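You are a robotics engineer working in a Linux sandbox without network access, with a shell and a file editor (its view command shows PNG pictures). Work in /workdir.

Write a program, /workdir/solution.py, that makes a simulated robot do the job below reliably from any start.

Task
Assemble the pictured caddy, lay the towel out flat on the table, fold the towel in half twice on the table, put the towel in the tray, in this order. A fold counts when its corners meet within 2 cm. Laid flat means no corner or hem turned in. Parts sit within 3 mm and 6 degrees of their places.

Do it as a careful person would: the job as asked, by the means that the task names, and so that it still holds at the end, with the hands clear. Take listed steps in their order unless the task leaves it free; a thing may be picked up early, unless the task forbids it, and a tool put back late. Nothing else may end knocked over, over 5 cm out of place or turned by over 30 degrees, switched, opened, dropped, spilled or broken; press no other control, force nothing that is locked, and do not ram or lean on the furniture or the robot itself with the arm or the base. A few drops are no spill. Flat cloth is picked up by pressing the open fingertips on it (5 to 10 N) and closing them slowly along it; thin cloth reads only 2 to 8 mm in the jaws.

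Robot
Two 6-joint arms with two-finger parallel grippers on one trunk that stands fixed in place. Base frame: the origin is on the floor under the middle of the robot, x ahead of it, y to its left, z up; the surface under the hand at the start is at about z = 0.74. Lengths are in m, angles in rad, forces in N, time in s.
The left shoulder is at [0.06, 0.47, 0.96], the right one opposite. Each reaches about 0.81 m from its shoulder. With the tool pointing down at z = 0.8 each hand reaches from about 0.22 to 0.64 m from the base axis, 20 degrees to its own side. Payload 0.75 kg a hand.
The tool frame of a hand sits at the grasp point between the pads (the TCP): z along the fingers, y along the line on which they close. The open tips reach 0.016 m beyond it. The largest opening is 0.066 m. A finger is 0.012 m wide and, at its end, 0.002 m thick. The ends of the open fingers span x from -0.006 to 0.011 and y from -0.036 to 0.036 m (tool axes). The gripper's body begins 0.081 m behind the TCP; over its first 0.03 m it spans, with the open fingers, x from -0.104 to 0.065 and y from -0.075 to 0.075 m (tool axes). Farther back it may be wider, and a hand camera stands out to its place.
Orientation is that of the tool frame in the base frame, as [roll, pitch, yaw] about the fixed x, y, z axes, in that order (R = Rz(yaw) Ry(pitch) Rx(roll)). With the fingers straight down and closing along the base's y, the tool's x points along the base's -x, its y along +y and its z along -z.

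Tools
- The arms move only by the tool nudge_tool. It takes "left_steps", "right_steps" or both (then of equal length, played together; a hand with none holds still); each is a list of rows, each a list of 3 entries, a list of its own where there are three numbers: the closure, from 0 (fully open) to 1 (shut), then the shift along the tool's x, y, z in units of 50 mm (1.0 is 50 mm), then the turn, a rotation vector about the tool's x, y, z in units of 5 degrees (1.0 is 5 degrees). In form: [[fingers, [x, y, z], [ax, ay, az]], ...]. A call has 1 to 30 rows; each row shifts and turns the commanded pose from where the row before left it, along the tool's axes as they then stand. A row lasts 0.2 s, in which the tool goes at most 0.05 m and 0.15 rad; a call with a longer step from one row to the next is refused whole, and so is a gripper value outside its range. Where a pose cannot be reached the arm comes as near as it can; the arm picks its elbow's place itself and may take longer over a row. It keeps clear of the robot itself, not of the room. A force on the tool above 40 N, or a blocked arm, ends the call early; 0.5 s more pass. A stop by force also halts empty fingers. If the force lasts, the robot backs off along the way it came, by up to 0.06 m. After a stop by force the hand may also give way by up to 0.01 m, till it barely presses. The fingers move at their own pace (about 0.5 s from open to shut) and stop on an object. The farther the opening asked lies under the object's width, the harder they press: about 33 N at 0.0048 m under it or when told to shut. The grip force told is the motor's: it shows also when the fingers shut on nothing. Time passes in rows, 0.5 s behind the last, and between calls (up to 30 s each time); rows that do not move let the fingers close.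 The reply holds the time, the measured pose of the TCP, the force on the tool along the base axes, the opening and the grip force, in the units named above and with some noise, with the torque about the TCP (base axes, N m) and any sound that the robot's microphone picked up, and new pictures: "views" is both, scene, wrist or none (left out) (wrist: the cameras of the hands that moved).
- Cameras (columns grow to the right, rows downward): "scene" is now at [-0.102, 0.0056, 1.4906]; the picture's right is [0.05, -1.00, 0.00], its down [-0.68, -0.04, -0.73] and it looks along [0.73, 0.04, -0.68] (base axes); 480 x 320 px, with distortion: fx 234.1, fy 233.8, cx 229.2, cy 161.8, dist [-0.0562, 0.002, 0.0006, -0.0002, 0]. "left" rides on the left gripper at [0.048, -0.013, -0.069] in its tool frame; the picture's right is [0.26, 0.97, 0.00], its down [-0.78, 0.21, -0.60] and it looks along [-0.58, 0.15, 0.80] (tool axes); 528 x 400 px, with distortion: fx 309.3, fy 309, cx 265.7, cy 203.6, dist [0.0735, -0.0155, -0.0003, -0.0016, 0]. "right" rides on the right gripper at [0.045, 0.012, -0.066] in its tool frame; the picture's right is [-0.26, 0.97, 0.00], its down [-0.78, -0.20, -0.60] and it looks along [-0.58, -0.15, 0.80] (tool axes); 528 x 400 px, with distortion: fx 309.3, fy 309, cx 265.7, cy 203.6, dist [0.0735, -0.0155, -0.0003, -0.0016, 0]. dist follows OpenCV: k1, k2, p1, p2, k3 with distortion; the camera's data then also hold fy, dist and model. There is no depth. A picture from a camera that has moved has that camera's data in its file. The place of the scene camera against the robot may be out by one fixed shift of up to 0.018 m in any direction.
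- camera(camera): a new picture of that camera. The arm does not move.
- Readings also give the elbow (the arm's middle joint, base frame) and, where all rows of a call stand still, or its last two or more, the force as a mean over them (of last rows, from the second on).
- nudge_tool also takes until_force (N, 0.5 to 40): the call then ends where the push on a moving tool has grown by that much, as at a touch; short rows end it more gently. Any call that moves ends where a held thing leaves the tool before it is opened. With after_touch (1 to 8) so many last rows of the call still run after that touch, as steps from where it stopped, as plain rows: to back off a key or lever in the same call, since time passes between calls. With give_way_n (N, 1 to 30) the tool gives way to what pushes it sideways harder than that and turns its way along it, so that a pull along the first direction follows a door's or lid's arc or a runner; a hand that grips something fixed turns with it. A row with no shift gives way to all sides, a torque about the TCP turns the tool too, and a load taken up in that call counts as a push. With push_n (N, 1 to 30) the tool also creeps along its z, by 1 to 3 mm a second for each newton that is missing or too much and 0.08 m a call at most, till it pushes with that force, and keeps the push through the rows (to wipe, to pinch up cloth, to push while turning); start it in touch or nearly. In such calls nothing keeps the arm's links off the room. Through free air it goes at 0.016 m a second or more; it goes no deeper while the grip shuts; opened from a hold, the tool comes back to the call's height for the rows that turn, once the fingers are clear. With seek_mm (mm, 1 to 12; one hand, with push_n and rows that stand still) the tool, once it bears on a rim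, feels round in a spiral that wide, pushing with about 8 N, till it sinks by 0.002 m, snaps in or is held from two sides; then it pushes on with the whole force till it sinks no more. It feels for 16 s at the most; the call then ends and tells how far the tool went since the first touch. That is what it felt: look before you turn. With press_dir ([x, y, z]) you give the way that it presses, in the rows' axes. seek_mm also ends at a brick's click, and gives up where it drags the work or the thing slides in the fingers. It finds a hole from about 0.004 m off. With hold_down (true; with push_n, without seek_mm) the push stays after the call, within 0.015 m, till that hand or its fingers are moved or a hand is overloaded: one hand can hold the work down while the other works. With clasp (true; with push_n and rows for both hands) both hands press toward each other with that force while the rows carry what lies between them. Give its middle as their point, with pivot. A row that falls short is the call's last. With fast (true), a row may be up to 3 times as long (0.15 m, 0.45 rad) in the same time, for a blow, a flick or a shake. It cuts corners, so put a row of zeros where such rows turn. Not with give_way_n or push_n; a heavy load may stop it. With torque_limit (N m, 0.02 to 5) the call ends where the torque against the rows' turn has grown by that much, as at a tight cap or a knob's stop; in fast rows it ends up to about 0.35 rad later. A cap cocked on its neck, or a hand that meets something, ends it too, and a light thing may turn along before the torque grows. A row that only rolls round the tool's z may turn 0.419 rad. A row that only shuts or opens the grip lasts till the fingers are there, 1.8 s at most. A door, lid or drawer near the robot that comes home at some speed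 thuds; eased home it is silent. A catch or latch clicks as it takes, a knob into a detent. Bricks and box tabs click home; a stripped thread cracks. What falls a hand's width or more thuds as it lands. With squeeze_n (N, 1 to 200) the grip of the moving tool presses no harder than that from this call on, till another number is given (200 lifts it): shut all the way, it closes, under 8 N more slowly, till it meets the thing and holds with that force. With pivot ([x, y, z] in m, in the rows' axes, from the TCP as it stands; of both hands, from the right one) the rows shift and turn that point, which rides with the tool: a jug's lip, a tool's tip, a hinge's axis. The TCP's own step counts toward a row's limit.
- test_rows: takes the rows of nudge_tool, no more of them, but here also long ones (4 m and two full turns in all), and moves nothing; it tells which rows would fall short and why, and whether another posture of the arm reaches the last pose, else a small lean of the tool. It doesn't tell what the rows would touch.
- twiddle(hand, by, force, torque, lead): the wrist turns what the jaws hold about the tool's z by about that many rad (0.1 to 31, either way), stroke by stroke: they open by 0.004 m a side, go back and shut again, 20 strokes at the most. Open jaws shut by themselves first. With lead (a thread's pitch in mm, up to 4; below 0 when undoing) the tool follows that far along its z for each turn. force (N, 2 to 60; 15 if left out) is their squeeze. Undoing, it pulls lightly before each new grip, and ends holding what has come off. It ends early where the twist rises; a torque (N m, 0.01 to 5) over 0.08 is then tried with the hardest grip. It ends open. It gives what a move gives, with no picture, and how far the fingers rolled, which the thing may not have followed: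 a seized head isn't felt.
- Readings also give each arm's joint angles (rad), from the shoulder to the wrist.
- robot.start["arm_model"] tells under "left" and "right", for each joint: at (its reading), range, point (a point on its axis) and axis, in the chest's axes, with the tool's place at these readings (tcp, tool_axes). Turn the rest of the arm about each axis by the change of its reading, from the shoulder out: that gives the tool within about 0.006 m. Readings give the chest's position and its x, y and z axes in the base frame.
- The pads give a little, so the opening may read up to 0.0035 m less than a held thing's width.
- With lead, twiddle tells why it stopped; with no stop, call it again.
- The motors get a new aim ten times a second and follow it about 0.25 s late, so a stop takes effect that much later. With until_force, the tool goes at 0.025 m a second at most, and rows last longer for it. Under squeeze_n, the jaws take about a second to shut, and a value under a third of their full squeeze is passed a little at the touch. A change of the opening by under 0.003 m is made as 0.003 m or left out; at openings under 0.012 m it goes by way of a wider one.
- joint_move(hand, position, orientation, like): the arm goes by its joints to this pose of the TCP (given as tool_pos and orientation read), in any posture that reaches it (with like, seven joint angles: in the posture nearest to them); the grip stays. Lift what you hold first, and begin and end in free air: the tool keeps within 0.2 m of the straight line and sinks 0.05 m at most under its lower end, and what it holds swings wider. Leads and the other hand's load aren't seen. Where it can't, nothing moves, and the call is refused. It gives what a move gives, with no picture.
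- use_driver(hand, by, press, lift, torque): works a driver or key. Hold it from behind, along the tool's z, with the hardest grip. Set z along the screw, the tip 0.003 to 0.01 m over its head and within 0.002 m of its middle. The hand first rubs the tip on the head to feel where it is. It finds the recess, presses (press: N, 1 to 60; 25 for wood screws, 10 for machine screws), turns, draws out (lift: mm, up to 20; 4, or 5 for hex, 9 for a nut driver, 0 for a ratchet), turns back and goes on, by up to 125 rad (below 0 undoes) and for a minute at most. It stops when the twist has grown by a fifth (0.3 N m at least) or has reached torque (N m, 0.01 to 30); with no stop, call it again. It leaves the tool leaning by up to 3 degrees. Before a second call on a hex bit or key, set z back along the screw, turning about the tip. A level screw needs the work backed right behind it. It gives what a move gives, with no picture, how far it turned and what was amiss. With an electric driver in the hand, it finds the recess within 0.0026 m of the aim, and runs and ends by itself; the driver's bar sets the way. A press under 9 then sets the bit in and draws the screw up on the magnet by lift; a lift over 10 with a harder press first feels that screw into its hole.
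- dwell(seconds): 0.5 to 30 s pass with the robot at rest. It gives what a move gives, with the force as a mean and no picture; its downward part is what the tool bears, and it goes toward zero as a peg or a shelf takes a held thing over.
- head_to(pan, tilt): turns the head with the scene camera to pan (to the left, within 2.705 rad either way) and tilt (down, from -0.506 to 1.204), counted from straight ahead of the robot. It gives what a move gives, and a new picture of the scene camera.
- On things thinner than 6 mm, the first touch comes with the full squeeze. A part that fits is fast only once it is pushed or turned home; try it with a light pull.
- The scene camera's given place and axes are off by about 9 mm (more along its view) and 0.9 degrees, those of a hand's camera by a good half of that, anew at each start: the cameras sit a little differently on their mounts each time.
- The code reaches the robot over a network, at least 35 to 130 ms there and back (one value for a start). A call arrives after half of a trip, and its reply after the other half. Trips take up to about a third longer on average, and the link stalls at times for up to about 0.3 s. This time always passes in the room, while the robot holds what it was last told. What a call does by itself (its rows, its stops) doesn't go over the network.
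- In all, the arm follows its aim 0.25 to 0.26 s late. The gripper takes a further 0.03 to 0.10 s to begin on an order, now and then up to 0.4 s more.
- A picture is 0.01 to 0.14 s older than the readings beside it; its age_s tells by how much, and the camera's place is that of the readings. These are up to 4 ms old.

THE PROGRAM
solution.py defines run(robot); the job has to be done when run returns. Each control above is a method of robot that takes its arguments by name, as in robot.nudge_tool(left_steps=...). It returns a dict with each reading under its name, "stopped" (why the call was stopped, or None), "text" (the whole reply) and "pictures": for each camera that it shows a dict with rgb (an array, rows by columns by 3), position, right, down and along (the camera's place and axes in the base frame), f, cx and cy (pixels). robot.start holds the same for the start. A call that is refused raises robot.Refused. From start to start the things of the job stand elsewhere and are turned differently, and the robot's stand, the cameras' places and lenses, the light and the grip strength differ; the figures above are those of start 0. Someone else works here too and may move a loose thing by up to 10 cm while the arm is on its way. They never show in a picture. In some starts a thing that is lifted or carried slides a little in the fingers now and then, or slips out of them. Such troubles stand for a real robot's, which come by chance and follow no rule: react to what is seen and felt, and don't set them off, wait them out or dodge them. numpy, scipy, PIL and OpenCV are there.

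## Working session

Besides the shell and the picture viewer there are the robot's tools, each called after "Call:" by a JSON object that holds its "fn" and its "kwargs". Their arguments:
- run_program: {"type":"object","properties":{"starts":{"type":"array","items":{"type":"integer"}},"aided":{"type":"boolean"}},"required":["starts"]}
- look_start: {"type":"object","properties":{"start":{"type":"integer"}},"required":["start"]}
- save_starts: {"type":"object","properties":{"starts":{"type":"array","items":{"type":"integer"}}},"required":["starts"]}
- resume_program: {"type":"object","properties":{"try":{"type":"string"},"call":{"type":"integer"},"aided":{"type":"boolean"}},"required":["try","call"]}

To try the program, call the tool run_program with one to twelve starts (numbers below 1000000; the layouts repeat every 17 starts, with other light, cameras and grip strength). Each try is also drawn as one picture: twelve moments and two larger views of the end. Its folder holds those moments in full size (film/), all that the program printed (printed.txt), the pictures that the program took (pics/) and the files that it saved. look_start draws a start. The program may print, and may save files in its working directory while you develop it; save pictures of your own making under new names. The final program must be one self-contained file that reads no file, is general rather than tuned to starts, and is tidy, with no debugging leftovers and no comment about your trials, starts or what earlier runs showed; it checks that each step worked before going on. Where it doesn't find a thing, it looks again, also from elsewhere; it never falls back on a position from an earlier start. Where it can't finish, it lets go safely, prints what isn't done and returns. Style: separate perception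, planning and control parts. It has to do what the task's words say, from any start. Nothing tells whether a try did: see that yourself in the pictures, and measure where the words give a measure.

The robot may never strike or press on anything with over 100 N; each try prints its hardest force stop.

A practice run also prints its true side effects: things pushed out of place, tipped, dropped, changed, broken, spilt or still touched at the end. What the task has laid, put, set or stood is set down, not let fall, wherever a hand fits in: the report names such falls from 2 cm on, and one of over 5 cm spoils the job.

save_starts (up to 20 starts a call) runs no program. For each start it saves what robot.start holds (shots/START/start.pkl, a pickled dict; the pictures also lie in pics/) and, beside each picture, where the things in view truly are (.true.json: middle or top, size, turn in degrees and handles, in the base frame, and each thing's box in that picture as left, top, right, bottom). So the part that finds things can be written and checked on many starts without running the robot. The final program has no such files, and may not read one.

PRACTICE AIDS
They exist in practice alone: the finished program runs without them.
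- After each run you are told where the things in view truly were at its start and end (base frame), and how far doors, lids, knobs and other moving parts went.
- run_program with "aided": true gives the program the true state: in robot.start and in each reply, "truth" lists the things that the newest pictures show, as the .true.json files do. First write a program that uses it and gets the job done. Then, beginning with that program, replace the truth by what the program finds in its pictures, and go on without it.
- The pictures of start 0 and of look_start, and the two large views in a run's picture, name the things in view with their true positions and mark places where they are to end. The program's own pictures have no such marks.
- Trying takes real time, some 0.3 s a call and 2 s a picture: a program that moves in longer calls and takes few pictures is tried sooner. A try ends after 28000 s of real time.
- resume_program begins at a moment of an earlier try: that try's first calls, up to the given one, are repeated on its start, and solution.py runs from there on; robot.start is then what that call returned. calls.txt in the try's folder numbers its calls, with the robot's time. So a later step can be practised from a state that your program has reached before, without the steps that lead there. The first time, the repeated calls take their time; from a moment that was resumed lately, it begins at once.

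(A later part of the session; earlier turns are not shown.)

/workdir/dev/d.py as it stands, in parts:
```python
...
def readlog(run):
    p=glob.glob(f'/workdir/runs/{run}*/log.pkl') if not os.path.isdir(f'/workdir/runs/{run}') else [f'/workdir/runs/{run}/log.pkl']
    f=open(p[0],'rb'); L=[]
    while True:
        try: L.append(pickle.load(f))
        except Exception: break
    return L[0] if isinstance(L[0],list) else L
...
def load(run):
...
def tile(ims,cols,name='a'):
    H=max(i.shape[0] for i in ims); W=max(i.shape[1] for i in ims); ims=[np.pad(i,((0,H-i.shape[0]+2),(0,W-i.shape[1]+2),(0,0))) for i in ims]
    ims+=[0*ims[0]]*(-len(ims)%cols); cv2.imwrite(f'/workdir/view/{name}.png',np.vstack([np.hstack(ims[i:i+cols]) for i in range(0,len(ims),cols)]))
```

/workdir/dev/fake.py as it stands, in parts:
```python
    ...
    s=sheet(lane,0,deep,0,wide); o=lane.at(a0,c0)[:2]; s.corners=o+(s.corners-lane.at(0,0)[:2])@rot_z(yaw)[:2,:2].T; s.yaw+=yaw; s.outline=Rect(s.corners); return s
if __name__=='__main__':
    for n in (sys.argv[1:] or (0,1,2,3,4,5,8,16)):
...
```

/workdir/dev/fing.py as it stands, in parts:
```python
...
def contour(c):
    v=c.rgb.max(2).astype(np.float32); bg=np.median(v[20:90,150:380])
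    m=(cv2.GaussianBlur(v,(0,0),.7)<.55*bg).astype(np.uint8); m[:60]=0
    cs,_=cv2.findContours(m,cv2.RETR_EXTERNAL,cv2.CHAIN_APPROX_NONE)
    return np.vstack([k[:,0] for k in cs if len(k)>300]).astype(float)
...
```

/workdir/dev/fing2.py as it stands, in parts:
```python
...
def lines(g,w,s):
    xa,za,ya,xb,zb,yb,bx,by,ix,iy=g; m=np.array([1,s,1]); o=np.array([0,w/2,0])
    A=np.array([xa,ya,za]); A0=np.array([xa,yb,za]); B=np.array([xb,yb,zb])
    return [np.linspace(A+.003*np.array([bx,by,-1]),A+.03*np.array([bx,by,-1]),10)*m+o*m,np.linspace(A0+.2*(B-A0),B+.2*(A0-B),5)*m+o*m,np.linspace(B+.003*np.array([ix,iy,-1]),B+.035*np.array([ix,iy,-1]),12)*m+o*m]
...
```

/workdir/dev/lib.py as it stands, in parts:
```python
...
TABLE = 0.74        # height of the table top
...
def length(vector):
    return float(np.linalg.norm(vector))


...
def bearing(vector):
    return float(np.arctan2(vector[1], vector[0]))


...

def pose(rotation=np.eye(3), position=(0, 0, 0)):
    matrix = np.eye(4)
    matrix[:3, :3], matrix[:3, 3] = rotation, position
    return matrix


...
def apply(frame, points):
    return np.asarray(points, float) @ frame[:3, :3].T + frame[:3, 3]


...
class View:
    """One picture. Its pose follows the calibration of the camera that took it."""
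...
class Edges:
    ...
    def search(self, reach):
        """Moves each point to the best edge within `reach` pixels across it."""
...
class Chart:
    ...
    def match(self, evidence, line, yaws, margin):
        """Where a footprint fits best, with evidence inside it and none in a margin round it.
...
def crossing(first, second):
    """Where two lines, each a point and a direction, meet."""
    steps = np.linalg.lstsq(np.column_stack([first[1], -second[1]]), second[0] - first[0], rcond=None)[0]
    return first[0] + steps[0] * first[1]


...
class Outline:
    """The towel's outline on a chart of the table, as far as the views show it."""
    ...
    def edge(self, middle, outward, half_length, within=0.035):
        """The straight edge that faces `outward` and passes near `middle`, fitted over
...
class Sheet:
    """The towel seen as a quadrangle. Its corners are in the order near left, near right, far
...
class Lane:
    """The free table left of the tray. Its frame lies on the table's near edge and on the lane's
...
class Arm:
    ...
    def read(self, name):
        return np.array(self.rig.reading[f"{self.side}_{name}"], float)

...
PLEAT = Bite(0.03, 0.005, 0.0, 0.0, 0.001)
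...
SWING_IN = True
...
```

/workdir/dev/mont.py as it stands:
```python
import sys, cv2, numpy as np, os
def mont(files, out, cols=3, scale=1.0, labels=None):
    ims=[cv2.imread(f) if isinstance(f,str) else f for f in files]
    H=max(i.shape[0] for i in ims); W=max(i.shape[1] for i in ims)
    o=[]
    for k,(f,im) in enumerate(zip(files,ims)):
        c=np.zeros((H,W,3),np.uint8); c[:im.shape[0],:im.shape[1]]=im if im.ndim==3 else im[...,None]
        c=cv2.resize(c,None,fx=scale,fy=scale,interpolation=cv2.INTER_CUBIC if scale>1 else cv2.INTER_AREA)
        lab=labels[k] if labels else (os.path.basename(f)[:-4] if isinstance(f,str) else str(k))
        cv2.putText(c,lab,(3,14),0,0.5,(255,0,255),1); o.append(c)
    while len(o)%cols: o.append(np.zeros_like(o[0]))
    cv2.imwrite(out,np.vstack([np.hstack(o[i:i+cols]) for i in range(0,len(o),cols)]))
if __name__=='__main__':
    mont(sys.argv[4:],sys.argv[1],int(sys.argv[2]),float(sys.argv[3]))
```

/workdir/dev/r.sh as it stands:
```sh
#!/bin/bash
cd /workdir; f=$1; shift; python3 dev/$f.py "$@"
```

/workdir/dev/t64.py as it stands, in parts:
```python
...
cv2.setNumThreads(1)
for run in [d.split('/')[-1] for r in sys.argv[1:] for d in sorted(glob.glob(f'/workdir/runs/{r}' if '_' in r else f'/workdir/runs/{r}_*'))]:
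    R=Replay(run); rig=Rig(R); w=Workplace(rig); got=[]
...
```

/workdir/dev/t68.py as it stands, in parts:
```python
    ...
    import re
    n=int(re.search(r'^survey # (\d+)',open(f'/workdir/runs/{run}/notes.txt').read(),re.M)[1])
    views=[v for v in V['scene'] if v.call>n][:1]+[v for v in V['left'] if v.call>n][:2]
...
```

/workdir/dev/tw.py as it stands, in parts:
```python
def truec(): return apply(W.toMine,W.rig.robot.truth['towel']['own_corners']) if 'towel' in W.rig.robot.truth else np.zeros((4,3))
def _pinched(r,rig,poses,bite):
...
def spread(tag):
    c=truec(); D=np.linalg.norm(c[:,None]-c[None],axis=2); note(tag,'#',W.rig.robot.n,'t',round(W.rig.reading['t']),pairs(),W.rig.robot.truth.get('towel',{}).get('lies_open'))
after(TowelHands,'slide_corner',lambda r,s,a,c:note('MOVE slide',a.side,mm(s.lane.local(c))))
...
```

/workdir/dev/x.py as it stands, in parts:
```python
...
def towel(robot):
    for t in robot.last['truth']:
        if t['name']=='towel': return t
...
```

```bash
cd /workdir; sed -n 14,62p dev/src_0400/42_cloth.py; cat > dev/t72.py <<'E'
from d import *
import re
for run in sys.argv[1:]:
    L=readlog(run)
    for line in open(f'/workdir/runs/{run}/notes.txt'):
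        m=re.match(r'\s*pinch # (\d+) (\w) (.*?) at .* lean (\d+) w (\S+)',line)
        if not m: continue
        side={'l':'left','r':'right'}[m[2]]; n=int(m[1])
        i=next(i for i in range(n,0,-1) if L[i][0]=='nudge_tool' and len(L[i][1].get(side+'_steps',[]))==4 and all(r[1]==[0,0,0] for r in L[i][1][side+'_steps']))
        p=L[i-1][2]; q=L[i][2]; k=sum(1 for j in range(i-4,i) if L[j][0]=='nudge_tool' and not L[j][2].get('pictures'))
        print(run[-2:],n,m[2],m[3],'lean',m[4],'w',m[5],'| F',p.get(side+'_mean force'),'w0',p[side+'_grip_width'],'dt',round(q['t']-p['t'],1),'F1',q.get(side+'_mean force',q[side+'_ft_force']),'tq',p[side+'_torque'],q['stopped'] and q['stopped'][11:16])
E
dev/r.sh t72 049_start17 049_start21 050_start13 050_start22 | sed 's/0\./\./g; s/, /,/g' | head -60
```

```text
def press_down(rig, poses, opening, force=PINCH_FORCE):
    """Sets the fingers of some arms down at their poses, till each bears on the table with a force."""
    motions = []
    for arm, tool in poses.items():
        motion = arm.plan().line(shifted(tool, 0.025 * UP), opening=opening).line(shifted(tool, 0.002 * UP), 0.04)
        motions.append(motion.wait(1, press=force + 3).wait(1))
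    for _ in range(4):
        rig.play(*motions)
        missing = {motion.arm: force + FRICTION_READING - motion.arm.read("mean force")[2] for motion in motions}
        motions = [arm.plan().wait(1, press=arm.press + 0.7 * lack).wait(1) for arm, lack in missing.items() if lack > 1.5]
        if not motions:
            return


def sweeping(arm, tool, opening, press):
    """A motion that shuts the fingers of a tilted hand so that the higher one stays where it presses
    on the cloth, while the lower one sweeps over the table and turns the edge up against it."""
    side, tilt = np.sign(tool[2, 1]), abs(tool[2, 1])
    arm.opening = width = arm.width
    start, motion = arm.tool, arm.plan().wait(1, press=press)
    pivot, axis = apply(start, [0, side * width / 2, FINGER_TIP]), unit(np.cross(side * tool[:3, 1], UP))
    for gap in np.linspace(width, 0, int(width / 0.005) + 2)[1:]:
        more = tilt * opening * (1 / max(gap, opening / 2) - 1 / max(width, opening / 2))
        rotation = turn(more * axis) @ start[:3, :3]
        motion.line(pose(rotation, pivot - rotation @ [0, side * gap / 2, FINGER_TIP]), rows=1, opening=gap)
    return motion


def pinch(rig, poses, layers=1):
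    """Presses the open fingers of some arms down astride an edge of the cloth, shuts them slowly
    and eases off. Cloth that slides on the fingers meanwhile ends a call, which is then taken up again."""
    opening, _, sweep, _ = BITES[layers]
    press_down(rig, poses, opening)
    presses = {arm: arm.press for arm in poses}
    for _ in range(4 if sweep else 0):
        with contextlib.suppress(Stopped):
            if sweeps := [sweeping(arm, tool, opening, presses[arm]) for arm, tool in poses.items() if arm.width > 0.012]:
                rig.play(*sweeps)
            break
    rig.grip(list(poses), 0.0, 1 if sweep else 4)
    lifted = {arm: shifted(arm.tool, 0.012 * UP) for arm in poses}
    for _ in range(2):
        with contextlib.suppress(Stopped):
            return rig.play(*[arm.plan().wait(1, press=0).line(tool, 0.06) for arm, tool in lifted.items()])


def carry(rig, routes, speed=0.15, rotations=None, rows=None, **options):
    """Takes the fingertips of some arms through their routes' places, in step. `rotations` lists
    for an arm the tool's rotation at each place, and `rows` the length of each leg. Fails if cloth
17 11 l 1 lean 0 w .0019 | F [2.38,.09,1.63] w0 .0214 dt 2.2 F1 [-2.78,.2,12.45] tq [.09,.31,.05] None
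17 25 l 1 lean 0 w .002 | F [4.32,-1.18,14.43] w0 .0296 dt 6.5 F1 [3.16,-1.12,14.25] tq [.0,.43,.01] None
17 39 l 1 lean 0 w .0015 | F [-3.38,-.24,1.53] w0 .0214 dt 2.5 F1 [-6.19,.3,11.39] tq [.1,-.21,.01] None
21 12 l 1 lean 0 w .0018 | F [8.61,.78,11.34] w0 .0304 dt 2.3 F1 [3.74,.52,1.99] tq [.08,-.52,-.02] None
21 29 l 1 lean 0 w .0 | F [17.1,1.09,11.33] w0 .0216 dt 1.8 F1 [4.37,.7,1.82] tq [-.01,.25,.04] row 3
21 44 l 1 lean 0 w .0021 | F [15.48,1.36,12.06] w0 .0299 dt 6.8 F1 [-1.43,-.45,1.78] tq [-.07,.24,.08] None
13 16 l [30,5] lean 0 w .0019 | F [8.86,-.19,1.97] w0 .0301 dt 1.6 F1 [-.52,-.08,9.82] tq [.03,.29,.01] None
13 28 r [30,5] lean 0 w .0021 | F [2.51,6.91,1.19] w0 .0302 dt 1.6 F1 [-.67,-2.1,1.34] tq [-.29,.13,-.04] None
13 41 l [30,5] lean 0 w .0 | F [5.3,-3.62,12.81] w0 .0298 dt 1.6 F1 [2.95,-2.43,13.82] tq [.15,.27,.03] None
13 47 l [30,5] lean 0 w .0 | F [-2.45,1.88,12.62] w0 .0299 dt 6.8 F1 [1.41,-.3,15.53] tq [-.24,-.36,.03] None
13 53 l [40,12] lean 0 w .0026 | F [1.0,1.82,14.77] w0 .0398 dt 6.8 F1 [-.3,.12,15.4] tq [.2,.06,-.04] None
13 72 l [30,5] lean 0 w .0026 | F [.26,.76,16.5] w0 .0306 dt 2.0 F1 [.95,-.09,18.75] tq [.1,.27,-.02] row 3
13 73 r [30,5] lean 0 w .0 | F [-3.07,-7.43,13.12] w0 .0302 dt 2.0 F1 [-2.82,-7.05,12.82] tq [-.18,.13,-.07] row 3
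13 83 r [30,5] lean 0 w .0019 | F [.12,.91,1.44] w0 .0298 dt 1.6 F1 [-1.58,-2.95,1.47] tq [-.07,-.07,-.03] None
13 102 l [30,5] lean 0 w .0 | F [-4.5,.65,21.11] w0 .0294 dt 1.8 F1 [-1.55,-.26,19.54] tq [.09,-.15,.02] row 2
13 103 r [30,5] lean 0 w .0 | F [5.11,1.21,1.66] w0 .0298 dt 1.8 F1 [5.8,11.86,11.37] tq [-.32,.15,.0] row 2
13 117 l [30,5] lean 0 w .0019 | F [.0,-1.5,2.04] w0 .0294 dt 6.8 F1 [-.38,.22,18.8] tq [.18,.09,-.03] None
13 118 r [30,5] lean 0 w .0 | F [5.61,13.32,11.85] w0 .0299 dt 6.8 F1 [2.57,5.55,11.63] tq [-.35,.11,-.01] None
13 129 r [40,12] lean 0 w .0024 | F [7.02,14.8,12.3] w0 .0397 dt 6.6 F1 [-1.01,-2.76,11.34] tq [-.41,.21,-.05] None
13 155 l [30,5] lean 0 w .0022 | F [-.38,-.56,19.3] w0 .0294 dt 2.3 F1 [-.9,-.82,16.02] tq [.19,.04,.01] None
13 156 r [30,5] lean 0 w .0027 | F [2.14,2.84,13.77] w0 .0302 dt 2.3 F1 [.91,.62,13.59] tq [-.18,.02,-.03] None
13 175 l [30,5] lean 0 w .0027 | F [3.89,-.73,15.12] w0 .0304 dt 2.1 F1 [3.13,-.4,14.37] tq [.17,.11,-.02] row 3
13 176 r [30,5] lean 0 w .0 | F [-2.62,-6.82,1.93] w0 .0298 dt 2.1 F1 [-.97,-1.64,13.2] tq [.31,.04,.01] row 3
13 188 r [30,5] lean 0 w .0027 | F [3.11,5.25,11.69] w0 .0296 dt 1.6 F1 [-1.46,-1.97,13.06] tq [-.28,.22,-.04] None
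13 203 l [30,5] lean 0 w .0018 | F [-.09,2.55,16.11] w0 .0298 dt 6.6 F1 [-2.04,1.66,17.67] tq [.03,.16,-.04] None
13 204 r [30,5] lean 0 w .0019 | F [-1.6,-2.8,1.02] w0 .0296 dt 6.6 F1 [-1.38,-2.22,1.2] tq [.17,-.14,.01] None
13 226 l [30,5] lean 0 w .0 | F [-1.28,-.42,29.55] w0 .0294 dt 6.7 F1 [-3.62,-.31,25.14] tq [-.33,.42,-.12] None
13 234 l [30,5] lean 0 w .0021 | F [1.52,-.78,26.24] w0 .0296 dt 1.5 F1 [.11,-1.0,22.61] tq [-.03,.48,-.04] row 2
13 245 r [30,5] lean 0 w .0013 | F [-5.61,-11.83,13.09] w0 .0298 dt 1.6 F1 [-2.56,-5.97,13.5] tq [.13,-.09,-.04] None
13 258 l [30,5] lean 0 w .0022 | F [7.88,-3.89,13.22] w0 .0301 dt 1.8 F1 [2.76,-1.09,13.08] tq [.08,.29,.03] None
13 282 l [30,5] lean 37 w .0013 | F [.7,-1.08,1.52] w0 .0302 dt 6.5 F1 [3.0,-1.23,11.83] tq [-.01,-.16,.03] None
13 294 r [30,5] lean 37 w .0008 | F [1.14,-.32,11.6] w0 .0301 dt 2.0 F1 [1.24,-.65,11.88] tq [-.23,.16,.05] None
13 301 r [30,5] lean 37 w .0002 | F [9.54,12.54,1.7] w0 .0301 dt 2.8 F1 [4.39,4.91,1.22] tq [-.21,.05,.16] None
13 307 r [40,12] lean 43 w .0035 | F [.37,-.5,1.12] w0 .04 dt 6.7 F1 [.28,-.7,11.04] tq [.03,-.17,-.03] None
22 16 l [30,5] lean 0 w .0019 | F [1.12,.03,1.66] w0 .03 dt 6.5 F1 [-.65,-1.09,12.59] tq [.0,.52,-.04] None
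22 27 r [30,5] lean 0 w .0019 | F [6.29,7.81,1.59] w0 .03 dt 2.2 F1 [.99,.38,9.8] tq [-.24,.11,.01] None
22 40 r [30,5] lean 3 w .0 | F [7.99,12.75,12.02] w0 .03 dt 6.8 F1 [-.67,-.98,1.27] tq [-.23,-.06,.0] None
22 47 r [30,5] lean 3 w .0 | F [-.1,.39,1.93] w0 .0302 dt 2.4 F1 [-4.87,-7.15,1.94] tq [-.23,.17,.0] None
22 54 r [40,12] lean 0 w .0027 | F [9.55,15.86,11.32] w0 .04 dt 6.6 F1 [5.52,9.99,11.1] tq [-.23,.31,-.07] None
22 73 l [30,5] lean 0 w .0 | F [2.24,.37,1.54] w0 .03 dt 7.0 F1 [-1.24,.47,11.01] tq [.14,.23,-.03] None
22 74 r [30,5] lean 0 w .0 | F [.66,1.26,1.37] w0 .0297 dt 7.0 F1 [.36,.91,1.61] tq [.11,-.17,.0] None
22 85 l [30,5] lean 0 w .0022 | F [5.81,-1.79,13.17] w0 .0305 dt 6.4 F1 [4.65,-1.53,14.02] tq [.05,.2,.02] None
22 86 r [30,5] lean 0 w .0024 | F [1.8,2.5,11.0] w0 .0297 dt 6.4 F1 [5.14,5.87,12.12] tq [-.07,-.1,.03] None
22 105 l [30,5] lean 0 w .0011 | F [2.01,-1.04,14.93] w0 .03 dt 1.8 F1 [1.54,-.79,14.71] tq [.17,.32,-.05] row 2
22 106 r [30,5] lean 0 w .0 | F [2.62,2.68,11.71] w0 .0294 dt 1.8 F1 [2.13,1.89,1.93] tq [.07,-.1,-.01] row 2
22 117 r [30,5] lean 0 w .0019 | F [3.55,4.78,11.06] w0 .03 dt 6.4 F1 [2.43,3.7,12.21] tq [-.21,.1,.0] None
22 137 l [30,5] lean 0 w .0 | F [1.92,-.85,15.62] w0 .03 dt 3.0 F1 [-2.74,.22,19.39] tq [.33,.57,-.09] None
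22 138 r [30,5] lean 0 w .0024 | F [.68,-.02,13.06] w0 .03 dt 3.0 F1 [-3.97,-6.72,12.22] tq [-.27,.17,-.05] None
22 149 l [30,5] lean 0 w .0027 | F [2.53,1.14,16.31] w0 .0305 dt 1.5 F1 [2.8,.34,15.53] tq [.15,.26,.01] row 2
22 168 l [30,5] lean 0 w .0 | F [2.59,.09,1.61] w0 .03 dt 8.4 F1 [2.01,.13,13.88] tq [.16,.28,-.03] None
22 169 r [30,5] lean 0 w .0024 | F [-9.7,-12.68,2.41] w0 .0297 dt 8.4 F1 [-7.07,-1.45,18.96] tq [.21,-.45,-.07] None
22 180 l [30,5] lean 0 w .0 | F [3.0,-.03,1.32] w0 .03 dt 1.8 F1 [2.34,-.71,11.94] tq [.15,.32,-.07] None
22 191 l [40,12] lean 0 w .0027 | F [3.41,.14,13.3] w0 .0397 dt 1.9 F1 [4.85,-.67,15.4] tq [.1,.47,.02] row 3
22 212 l [30,5] lean 14 w .0019 | F [8.34,-11.93,1.26] w0 .0297 dt 1.8 F1 [5.64,-9.02,1.01] tq [.44,.1,-.03] None
22 226 l [30,5] lean 0 w .0024 | F [.87,.36,12.75] w0 .0302 dt 8.8 F1 [-1.38,.45,12.82] tq [.2,.32,-.05] None
22 227 r [30,5] lean 0 w .0022 | F [-11.29,-12.89,16.17] w0 .0297 dt 8.8 F1 [-.13,-1.13,16.04] tq [.13,-.41,-.05] None
22 244 l [30,5] lean 0 w .0024 | F [-3.65,2.08,2.0] w0 .0294 dt 4.2 F1 [-2.56,1.95,18.15] tq [.27,.19,.07] None
22 245 r [30,5] lean 0 w .0024 | F [-2.31,-3.63,17.86] w0 .0297 dt 4.2 F1 [-3.32,-6.14,17.62] tq [-.16,-.11,.01] None
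22 262 l [30,5] lean 0 w .0024 | F [1.73,1.33,13.26] w0 .03 dt 2.1 F1 [.5,.66,16.54] tq [.08,.18,-.01] None
22 263 r [30,5] lean 0 w .0024 | F [-5.54,-7.21,19.71] w0 .0292 dt 2.1 F1 [-1.3,-3.61,19.78] tq [-.07,-.15,-.06] None
```

```bash
cd /workdir; cat > dev/t73.py <<'E'
# t73.py RUN pattern scale cols [max per start]: the scene picture of the first survey after each matching note
from d import *
import re,glob
ims=[]; sc=float(sys.argv[3])
for run in [d.split('/')[-1] for r in sys.argv[1].split(',') for d in sorted(glob.glob(f'/workdir/runs/{r}' if '_' in r else f'/workdir/runs/{r}_*'))]:
    L=readlog(run); lines=open(f'/workdir/runs/{run}/notes.txt').read().split('\n'); cnt=0
    for j,line in enumerate(lines):
        if not re.search(sys.argv[2],line): continue
        m=next((m for l in lines[j:] if (m:=re.match(r'survey # (\d+)',l))),None)
        cnt+=1
        if not m or cnt>int((sys.argv+[99])[5]): continue
        i=next(i for i in range(int(m[1]),-1,-1) if 'scene' in L[i][2].get('pictures',{})); p=L[i][2]['pictures']['scene']
        t=[t for t in L[i][2].get('truth',[]) if t['name']=='towel']; U=[]
        for c in (t[0]['own_corners'] if t else []):
            d=np.array(c)-p['position']; u=np.array([d@p['right'],d@p['down']])/(d@p['along']); u*=1-.056*u@u; U.append(u*p['f']+[p['cx'],p['cy']])
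        x0,y0=(np.mean(U,0)-[105,55]).astype(int).clip(0,None) if U else (40,100)
        im=cv2.resize(np.ascontiguousarray(p['rgb'][y0:y0+115,x0:x0+210,::-1]),None,fx=sc,fy=sc,interpolation=cv2.INTER_CUBIC)
        for k,u in enumerate(U): cv2.putText(im,str(k),tuple(((u-[x0,y0])*sc+[-3,4]).astype(int)),0,.35,(255,0,0))
        cv2.putText(im,f'{run.split("start")[1]} #{i} {line.strip()[:14]}',(2,11),0,.4,(0,255,255)); ims.append(im)
tile(ims,int(sys.argv[4]))
E
dev/r.sh t73 050 'MOVE turn' 1.55 5 3
```

```text
(no output)
```

View /workdir/view/a.png

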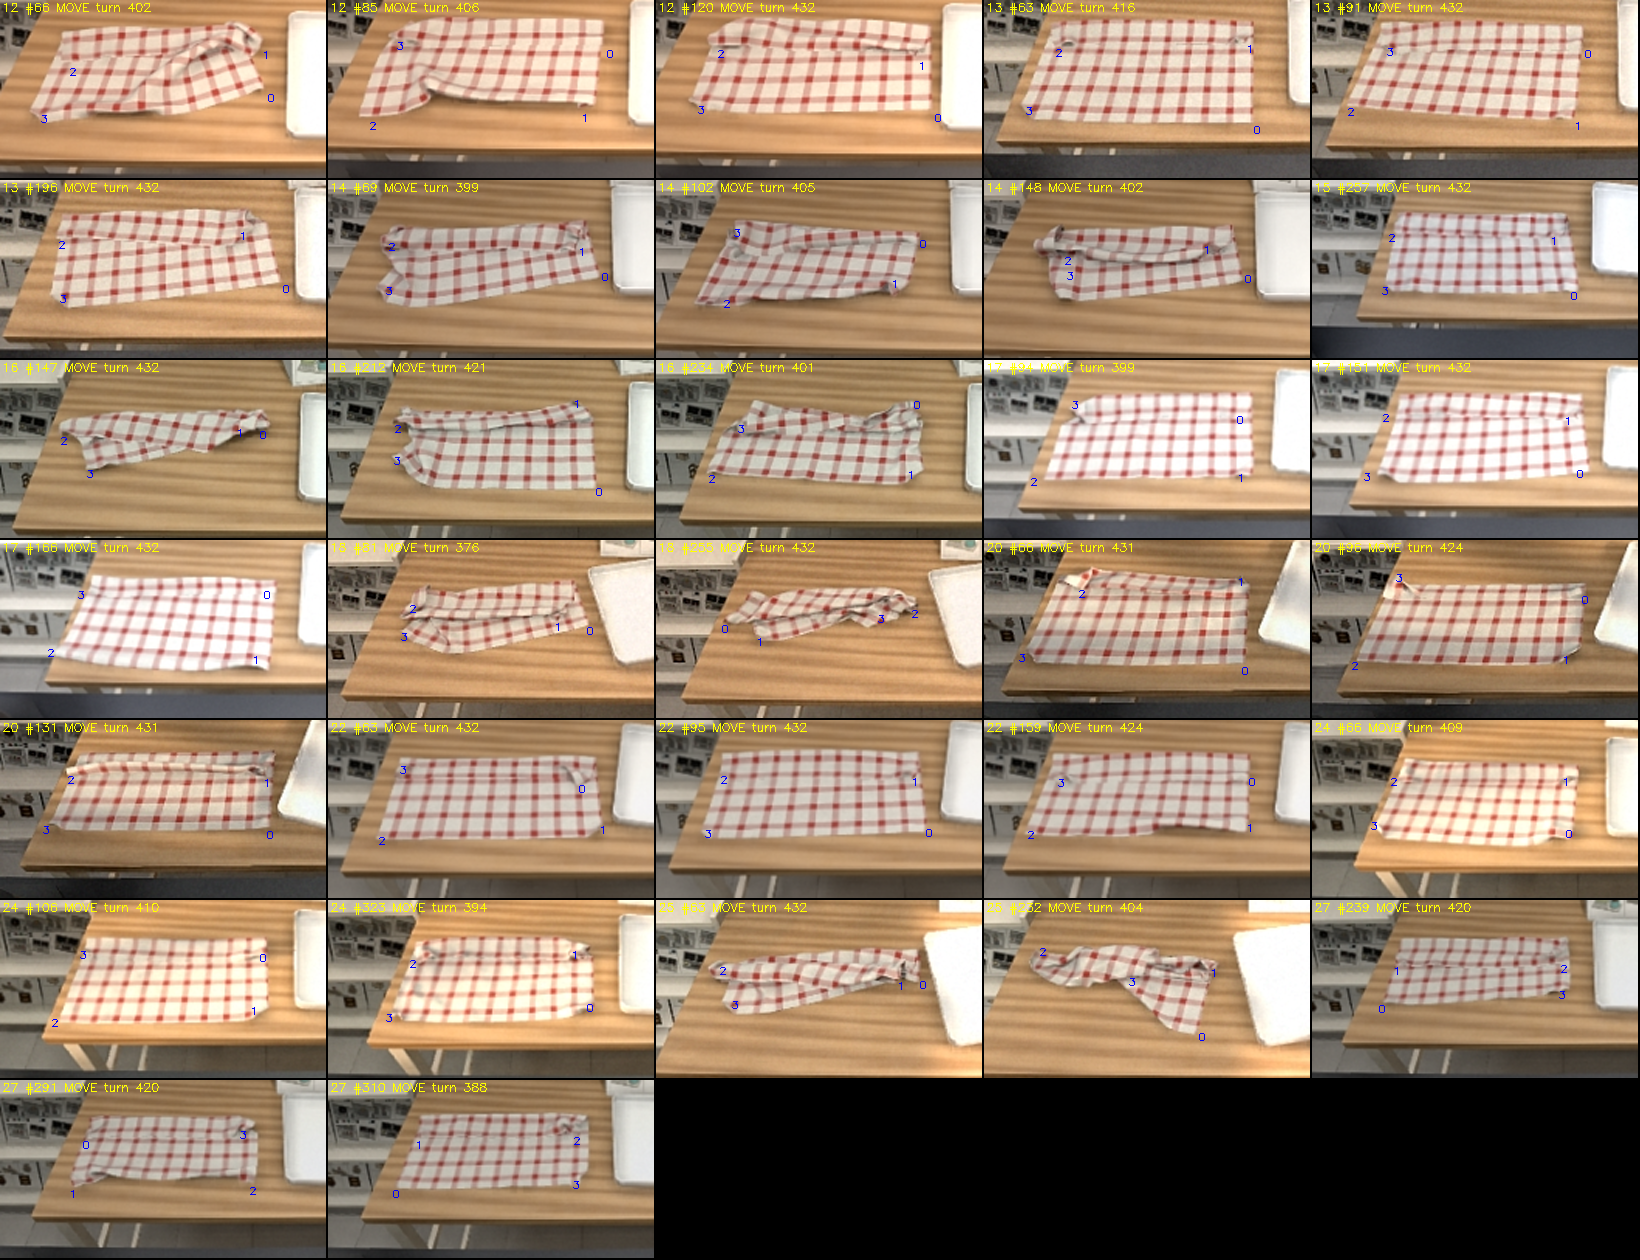

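```bash
cd /workdir
cat dev/d.py; cat > dev/t74.py <<'E'
from d import *
import re,glob
def surveys(pat,runs):
    for d in [d for r in runs for d in sorted(glob.glob(f'/workdir/runs/{r}_*'))]:
        run=d.split('/')[-1]; lines=[l for l in open(d+'/notes.txt') if re.search(pat,l)]
        if not lines: continue
        rig,V,T=load(run); w=rig.w; L=readlog(run); lane=Lane(w.near_edge,w.left_edge,w.tray)
        for l in lines:
            n=int(re.search(r'# (\d+)',l)[1]); i=next(i for i in range(n,-1,-1) if 'scene' in L[i][2].get('pictures',{}))
            t=[t for t in L[i][2]['truth'] if t['name']=='towel'][0]
            yield run,n,w,lane,View(rig.camera,L[i][2]['pictures']['scene']),apply(w.toMine,t['own_corners']),t
if __name__=='__main__':
  for run,n,w,lane,v,c,t in surveys(r'survey.*open (0\.9|1\.0)',('048','050')):
    o=Outline([v],lane.chart,w); s=Sheet(o); C=s.corners
    try: lines=[o.edge((C[k]+C[(k+1)%4])/2,bearing(C[(k+1)%4]-C[k])-np.pi/2,s.sides[k]/2-.04) for k in range(4)]
    except Failure as e: print(run,n,e); continue
    X=np.array([crossing(lines[k-1],lines[k]) for k in range(4)]); poly=np.float32(o.contour*1000)
    gap=[-round(cv2.pointPolygonTest(poly,tuple(x*1000),True)) for x in X]; P=np.float32(X*1000); dist=np.array([cv2.pointPolygonTest(P,tuple(p*1000),True) for p in o.contour[::4]])
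    cc=[c[np.linalg.norm(c[:,:2]-x,axis=1).argmin()] for x in X]
    print(run[:3],run.split('start')[1],n,t['lies_open'],int(s.flat),'sides',np.round(np.linalg.norm(np.roll(X,-1,0)-X,axis=1)*1000).astype(int),'gap',gap,'in/out',round(dist.max()),round(-dist.min()),'true',[round(length(a[:2]-x)*1000) for a,x in zip(cc,X)],'z',[round((a[2]-TABLE)*1000) for a in cc])
E
dev/r.sh t74 | sed 's/, /,/g'
```

```text
from lib import *
import pickle,glob,json,time,os,sys
from mont import mont
np.set_printoptions(precision=3,suppress=True,linewidth=200)
def readlog(run):
    p=glob.glob(f'/workdir/runs/{run}*/log.pkl') if not os.path.isdir(f'/workdir/runs/{run}') else [f'/workdir/runs/{run}/log.pkl']
    f=open(p[0],'rb'); L=[]
    while True:
        try: L.append(pickle.load(f))
        except Exception: break
    return L[0] if isinstance(L[0],list) else L
class Rb: pass
def load(run):
    L=readlog(run); r=Rb(); r.start=L[0][2]; num=(run if 'start' in run else glob.glob(f'/workdir/runs/{run}*')[0]).split('start')[-1]; k0=f'/workdir/dev/cache/start_{num}.pkl'
    if r.start['t']>0: r.start=pickle.load(open(k0 if os.path.exists(k0) else f'/workdir/shots/{num}/start.pkl','rb'))
    rig=Rig(r); w=rig.w=Workplace(rig)
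    if os.path.exists(f'/workdir/dev/cache/h{num}.pkl') and int(run[:3])>19:
        vals,poses,w.toMine,rig.camera.seat,rig.camera.wood=pickle.load(open(f'/workdir/dev/cache/h{num}.pkl','rb'))
    else: vals,poses,w.toMine=pickle.load(open(f'/workdir/dev/cache/{num}.pkl','rb'))
    for u,v in zip(rig.left.model.unknowns+rig.right.model.unknowns+[rig.camera.mount],vals): u.value[:]=v
    w.tray,w.near_edge,w.left_edge=[Body(s,p) for s,p in zip((TRAY,TABLE_EDGE,TABLE_EDGE),poses)]
    V={'scene':[],'left':[],'right':[]}; T={}
    for i,(n,k,rep) in enumerate(L):
        rig.reading.update(rep); T={**T,**{t['name']:t for t in rep.get('truth',[])}}
        for c,p in rep.get('pictures',{}).items():
            v=View(rig.camera,p) if c=='scene' else getattr(rig,c).view(p); v.call=i; v.truth=T; V[c].append(v)
    return rig,V,T
def bgr(v,sc=1,mask=False):
    im=np.ascontiguousarray(v.rgb[...,::-1]).copy()
    if mask: im[~v.clear]=im[~v.clear]//2+np.uint8([70,0,0])
    return cv2.resize(im,None,fx=sc,fy=sc,interpolation=cv2.INTER_CUBIC)
def dots(im,uv,col=(0,0,255),sc=1,r=1.):
    for u in uv:
        if abs(u).max()<3000: cv2.circle(im,tuple(np.round(((u+.5)*sc-.5)*16).astype(int)),int(r*16),col,-1,cv2.LINE_AA,4)
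    return im
def show(v,matches,sc=1,mask=True):
    im=bgr(v,sc,mask)
    for e in matches:
        if e.view is v and len(e.points):
            ok=(abs(e.residuals())<1.3)&(e.weights>0); uv=v.camera.project(apply(e.relative(),e.points))
            dots(im,uv[ok],(0,200,0),sc); dots(im,uv[~ok],(0,0,255),sc)
    return im
def tpose(t,off=0):
    return pose(rot_z(np.radians(t['yaw'])+off),point(t['centre'],t['foot_top_z'][0]))
def crop(v,P,half,sc):
    u=v.project(np.array(P,float)); M=np.float32([[sc,0,(half-u[0]+.5)*sc-.5],[0,sc,(half-u[1]+.5)*sc-.5]])
    return cv2.warpAffine(bgr(v),M,(int(2*half*sc),)*2,flags=cv2.INTER_CUBIC),lambda uv:uv@M[:,:2].T+M[:,2]
def bestviews(views,P,n,r=.03):
    sc=[]
    for v in views:
        uv=v.project(np.array(P)+circle(r,0)); sc.append(lookup(v.clear,uv).mean()**4/length(v.eye()-P))
    return [views[i] for i in np.argsort(sc)[::-1][:n]]
class Replay:
    class Refused(Exception): pass
    def __init__(s,run): s.L=readlog(run); s.start=s.L[0][2]; s.i=0; s.n=0; s.truth={t['name']:t for r in s.L for t in r[2].get('truth',[])}
    def __getattr__(s,n):
        def f(**k):
            s.i+=1
            assert s.L[s.i][0]==n,(s.i,n,s.L[s.i][0])
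            while n=='nudge_tool' and 'views' in k and not s.L[s.i][2].get('pictures'): s.i+=1
            return s.L[s.i][2]
        return f

def topview(views,chart,z=.742):
    return np.uint8(np.dstack([chart.merge(views,[v.smooth[...,c] for v in views],z)[0] for c in (2,1,0)]))
def flip(im): return np.ascontiguousarray(im[::-1,::-1])
def drawtips(o,views,sc=1,truth=None,tips=None):
    im=cv2.resize(topview(views,o.chart),None,fx=sc,fy=sc); c=o.chart.cells
    dots(im,c(o.contour[o.sure])[::3],(0,255,0),sc,.6); dots(im,c(o.contour[~o.sure])[::3],(255,0,0),sc,.6)
    for t in (o.tips() if tips is None else tips): dots(im,c([t.inside(d) for d in (0,.004,.008,.012)]),(0,0,0),sc,1.5)
    if truth is not None: dots(im,c(truth),(255,0,255),sc,2)
    return flip(im)
def tile(ims,cols,name='a'):
    H=max(i.shape[0] for i in ims); W=max(i.shape[1] for i in ims); ims=[np.pad(i,((0,H-i.shape[0]+2),(0,W-i.shape[1]+2),(0,0))) for i in ims]
    ims+=[0*ims[0]]*(-len(ims)%cols); cv2.imwrite(f'/workdir/view/{name}.png',np.vstack([np.hstack(ims[i:i+cols]) for i in range(0,len(ims),cols)]))
048 18 284 0.97 1 sides [459 339 479 328] gap [1,11,10,14] in/out 10 4 true [5,9,9,12] z [10,1,1,1]
048 19 107 0.99 1 sides [475 330 473 334] gap [5,4,8,10] in/out 7 5 true [4,4,3,8] z [4,1,2,1]
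048 20 104 0.99 1 sides [470 341 475 336] gap [4,11,11,6] in/out 8 4 true [5,6,7,6] z [1,17,1,1]
048 20 122 0.99 1 sides [472 336 475 337] gap [4,7,8,4] in/out 6 6 true [3,7,5,4] z [2,13,1,1]
048 20 156 0.94 0 sides [466 323 476 327] gap [10,2,11,8] in/out 10 10 true [14,11,5,26] z [13,8,1,1]
048 21 174 0.99 1 sides [463 332 477 331] gap [5,5,8,8] in/out 5 4 true [3,6,2,9] z [1,6,1,1]
048 21 193 0.99 1 sides [465 335 477 332] gap [2,6,10,9] in/out 6 3 true [3,5,4,8] z [1,5,1,1]
048 23 96 0.99 1 sides [461 338 476 329] gap [8,7,10,6] in/out 6 4 true [15,2,5,11] z [1,4,1,1]
048 24 92 0.94 0 sides [471 346 479 305] gap [4,4,15,12] in/out 11 10 true [5,4,24,47] z [1,1,13,10]
048 26 106 0.98 1 sides [463 330 476 335] gap [8,2,9,10] in/out 8 3 true [9,8,5,6] z [12,1,3,1]
048 27 147 0.94 0 sides [460 317 477 330] gap [0,6,12,13] in/out 9 10 true [11,3,47,16] z [8,4,1,1]
050 13 140 0.97 0 sides [471 331 481 334] gap [5,5,5,20] in/out 14 5 true [11,1,8,48] z [5,2,11,1]
050 13 149 0.97 0 sides [471 319 481 340] gap [10,7,5,20] in/out 14 6 true [10,6,8,48] z [5,3,11,1]
050 13 166 0.99 0 sides [477 333 481 336] gap [8,32,3,18] in/out 23 8 true [7,36,6,46] z [3,1,12,1]
050 15 276 0.98 0 sides [469 323 474 334] gap [21,5,11,8] in/out 14 3 true [30,10,32,27] z [11,1,17,6]
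050 16 292 0.98 0 sides [467 332 477 333] gap [14,3,16,6] in/out 12 6 true [21,8,25,4] z [10,4,23,3]
050 16 311 0.98 0 sides [477 335 473 331] gap [11,8,14,5] in/out 21 3 true [20,6,23,3] z [1,2,23,3]
050 17 127 0.97 0 sides [473 326 482 338] gap [9,27,10,11] in/out 19 3 true [5,24,10,16] z [1,1,1,5]
050 17 136 0.96 0 sides [482 305 472 346] gap [10,17,7,15] in/out 12 4 true [5,11,14,18] z [1,1,1,5]
050 20 149 0.98 0 sides [469 333 477 338] gap [10,8,18,7] in/out 15 3 true [11,7,28,1] z [7,1,23,1]
050 20 168 0.97 0 sides [472 334 473 335] gap [9,19,18,4] in/out 20 4 true [12,18,27,5] z [7,1,22,1]
050 22 128 0.93 0 sides [457 338 451 321] gap [19,6,7,7] in/out 14 17 true [21,4,8,19] z [1,1,16,5]
050 22 238 0.96 0 sides [469 324 475 333] gap [11,32,6,8] in/out 29 3 true [17,52,11,3] z [15,1,19,5]
050 22 256 0.95 0 sides [466 318 474 333] gap [13,25,7,9] in/out 21 4 true [16,38,14,3] z [9,1,20,4]
050 22 306 0.93 1 sides [475 316 470 322] gap [7,9,12,-3] in/out 11 13 true [6,6,19,7] z [1,1,12,16]
050 27 273 0.98 0 sides [470 335 477 327] gap [2,26,11,10] in/out 19 3 true [5,36,5,18] z [1,1,1,19]
```

```bash
cd /workdir; cat > dev/t71b.py <<'E'
import re,glob,collections,sys
S=collections.defaultdict(list)
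for d in sorted(glob.glob(f'/workdir/runs/048_*')):
    ctx='free'; n=int(d.split('start')[1]); last={}
    for l in open(d+'/notes.txt'):
        w=l.split()
        if not w: continue
        if w[0] in('hem','free','tail','peak'): ctx='hem' if w[0]=='hem' else 'tip'; last={}
        if m:=re.match(r'\s*pinch # (\d+) (\w) 1 at .* ax (\S+) lean (\d+) w (\S+) c (\d) \[(.*?)\]',l):
            d3=[int(x) for x in m[7].split(',')]
            S[ctx,n%3].append((m[2],float(m[5])>.001,d3,last.get(m[2])));last[m[2]]=1
for k,v in sorted(S.items()):
    print(k,len(v),'ok',sum(x[1] for x in v),'left',sum(x[1] for x in v if x[0]=='l'),'/',sum(x[0]=='l' for x in v),'retries',[int(x[1]) for x in v if x[3]],'dz',sorted(x[2][2] for x in v if x[1] and max(map(abs,x[2]))<35))
    print('     miss',[x[2] for x in v if not x[1]])
E
python3 dev/t71b.py | sed 's/, /,/g'; grep -n "def smooth_out" -A12 dev/src_0400/42_cloth.py; grep -n "def hang" -A40 dev/src_0400/54_towel.py
```

```text
('hem',0) 40 ok 30 left 14 / 19 retries [0,1,1,1,0,0,1,1,1,1,1,1] dz [-9,-8,-7,-6,-6,-6,-5,-4,-3,0,0,1,1,1,1,2,2,2,3,4,5,6,10,11,11,15,20,33]
     miss [[0,-7,3],[0,-8,6],[7,24,-13],[4,2,3],[-9,12,-9],[-6,19,-9],[-7,14,-9],[-9,16,-8],[-18,-9,-10],[-13,1,-14]]
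('hem',1) 10 ok 10 left 5 / 5 retries [] dz [-10,1,1,1,5,7,13,13,23,26]
     miss []
('hem',2) 18 ok 18 left 9 / 9 retries [1,1,1,1,1,1] dz [-11,-8,-8,-3,1,2,7,12,13,14,15,15,16,18,18,18,21,21]
     miss []
('tip',0) 30 ok 23 left 10 / 13 retries [1,1,0,1,0,0] dz [-11,-9,-9,-4,-1,0,2,2,3,4,4,6,9,9,9,11,16,19,21,22]
     miss [[-13,-12,4],[-35,-21,-11],[-18,-6,-11],[-17,-8,-2],[84,-20,-13],[97,0,-13],[98,3,-14]]
('tip',1) 35 ok 26 left 16 / 19 retries [1,1,1,0,0,0,0] dz [-12,-6,-6,-5,-3,-2,-1,0,0,2,3,4,5,5,7,16,17,17]
     miss [[39,-17,-6],[34,-26,5],[11,-24,1],[-44,10,-1],[-49,19,-6],[-36,24,-3],[-28,4,-3],[-28,-2,-4],[-13,-3,-9]]
('tip',2) 29 ok 20 left 10 / 11 retries [0,0,0,0,1,1,1] dz [-13,-10,-6,-1,-1,-1,1,5,6,11,12,13,13,15,20,20]
     miss [[-18,3,-7],[-19,4,-8],[-13,8,-8],[31,68,-16],[16,91,-28],[50,75,-6],[-1,5,0],[0,8,3],[-9,-1,-14]]
87:def smooth_out(rig, arms, outward):
88-    """Lets go of an edge so that the fingers lay down what has stood up between them."""
89-    rig.grip(arms, 0.014, 1)
90-    routes = {}
91-    for arm in arms:
92-        places = [arm.tips + way * outward + 0.002 * UP for way in (0.025, 0.018, 0.01)]
93-        routes[arm] = [next((place for place in places if reaching(arm.model, place, arm.tool[:3, :3]) is not None), arm.tips)]
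94-    carry(rig, routes, 0.05, {arm: [arm.tool[:3, :3]] for arm in arms})
95-    shift_hands(rig, arms, 0.06 * UP)
96-
97-
98-def drag(rig, paths, rotations):
99-    """Slides cloth over what it lies on, with the shut fingers of some arms pressed on it.
180:    def hangs_short(self, tail):
181-        """The tail of a hanging towel is a corner, and it lies far off only if the hand holds one too."""
182-        return length(tail.place - self.left.tips[:2]) < 0.22
183-
184-    def take_diagonal(self, tip, outline):
185-        """Takes one corner with the left hand and the opposite one with the right."""
186-        for _ in range(3):
187-            self.take_tip(self.left, tip, outline)
188-            tip, outline = self.trail()
189-            if not self.hangs_short(tip):
190-                return self.take_tip(self.right, tip, outline)
191-            carry(self.rig, {self.left: [self.lane.at(0.4, 0.24, 0.03)]})
192-            release(self.rig, [self.left])
193-        raise Failure("no corner of the towel was caught")
194-
195-    def lay_diagonal(self, middle):
196-        """Lays the towel down doubled along its diagonal, so that its other two corners lie out as
197-        peaks. Returns the outline."""
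198-        span, height = 0.49, 0.09
199-        far = min(0.28, self.farthest(middle - span / 2, height) - 0.03)
200-        self.carry_both(self.along([(0.12, 0.3), (0.0, 0.31), (0.1, 0.25), (far - 0.07, 0.17), (far, height)], middle, span))
201-        outline = self.outline()
202-        lack = 0.035 - self.lane.local(outline.tip_toward(self.lane.yaw + np.pi).place)[0]
203-        if lack > 0.01:
204-            self.carry_both(self.along([(far, height + 1.3 * lack), (far, height)], middle, span))
205-            outline = self.outline()
206-        return outline
207-
208-    def upper_peak(self, outline):
209-        """Of the peaks of the doubled towel, the one that no cloth lies on."""
210-        hands = self.lane.local((self.left.tips + self.right.tips) / 2)
211-        peaks = [tip for tip in outline.tips(0.07, 2.2) if np.cos(tip.inward - self.lane.yaw) > 0.4
212-                 and self.lane.local(tip.place)[0] < hands[0] - 0.07 and abs(self.lane.local(tip.place)[1] - hands[1]) < 0.21]
213-        peaks = sorted(sorted(peaks, key=lambda tip: tip.place[0])[:2], key=lambda tip: -tip.place[1])
214-        if not peaks:
215-            raise Failure("the towel did not open along its diagonal")
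216-        return peaks[0 if len(peaks) == 1 or uppermost_peak(outline, *peaks) else 1]
217-
218-    def take_long_hem(self):
219-        """From the diagonal to a long hem: the hand that is nearer to the upper peak lets go and
220-        takes that. Returns how far the hands may then part."""
```

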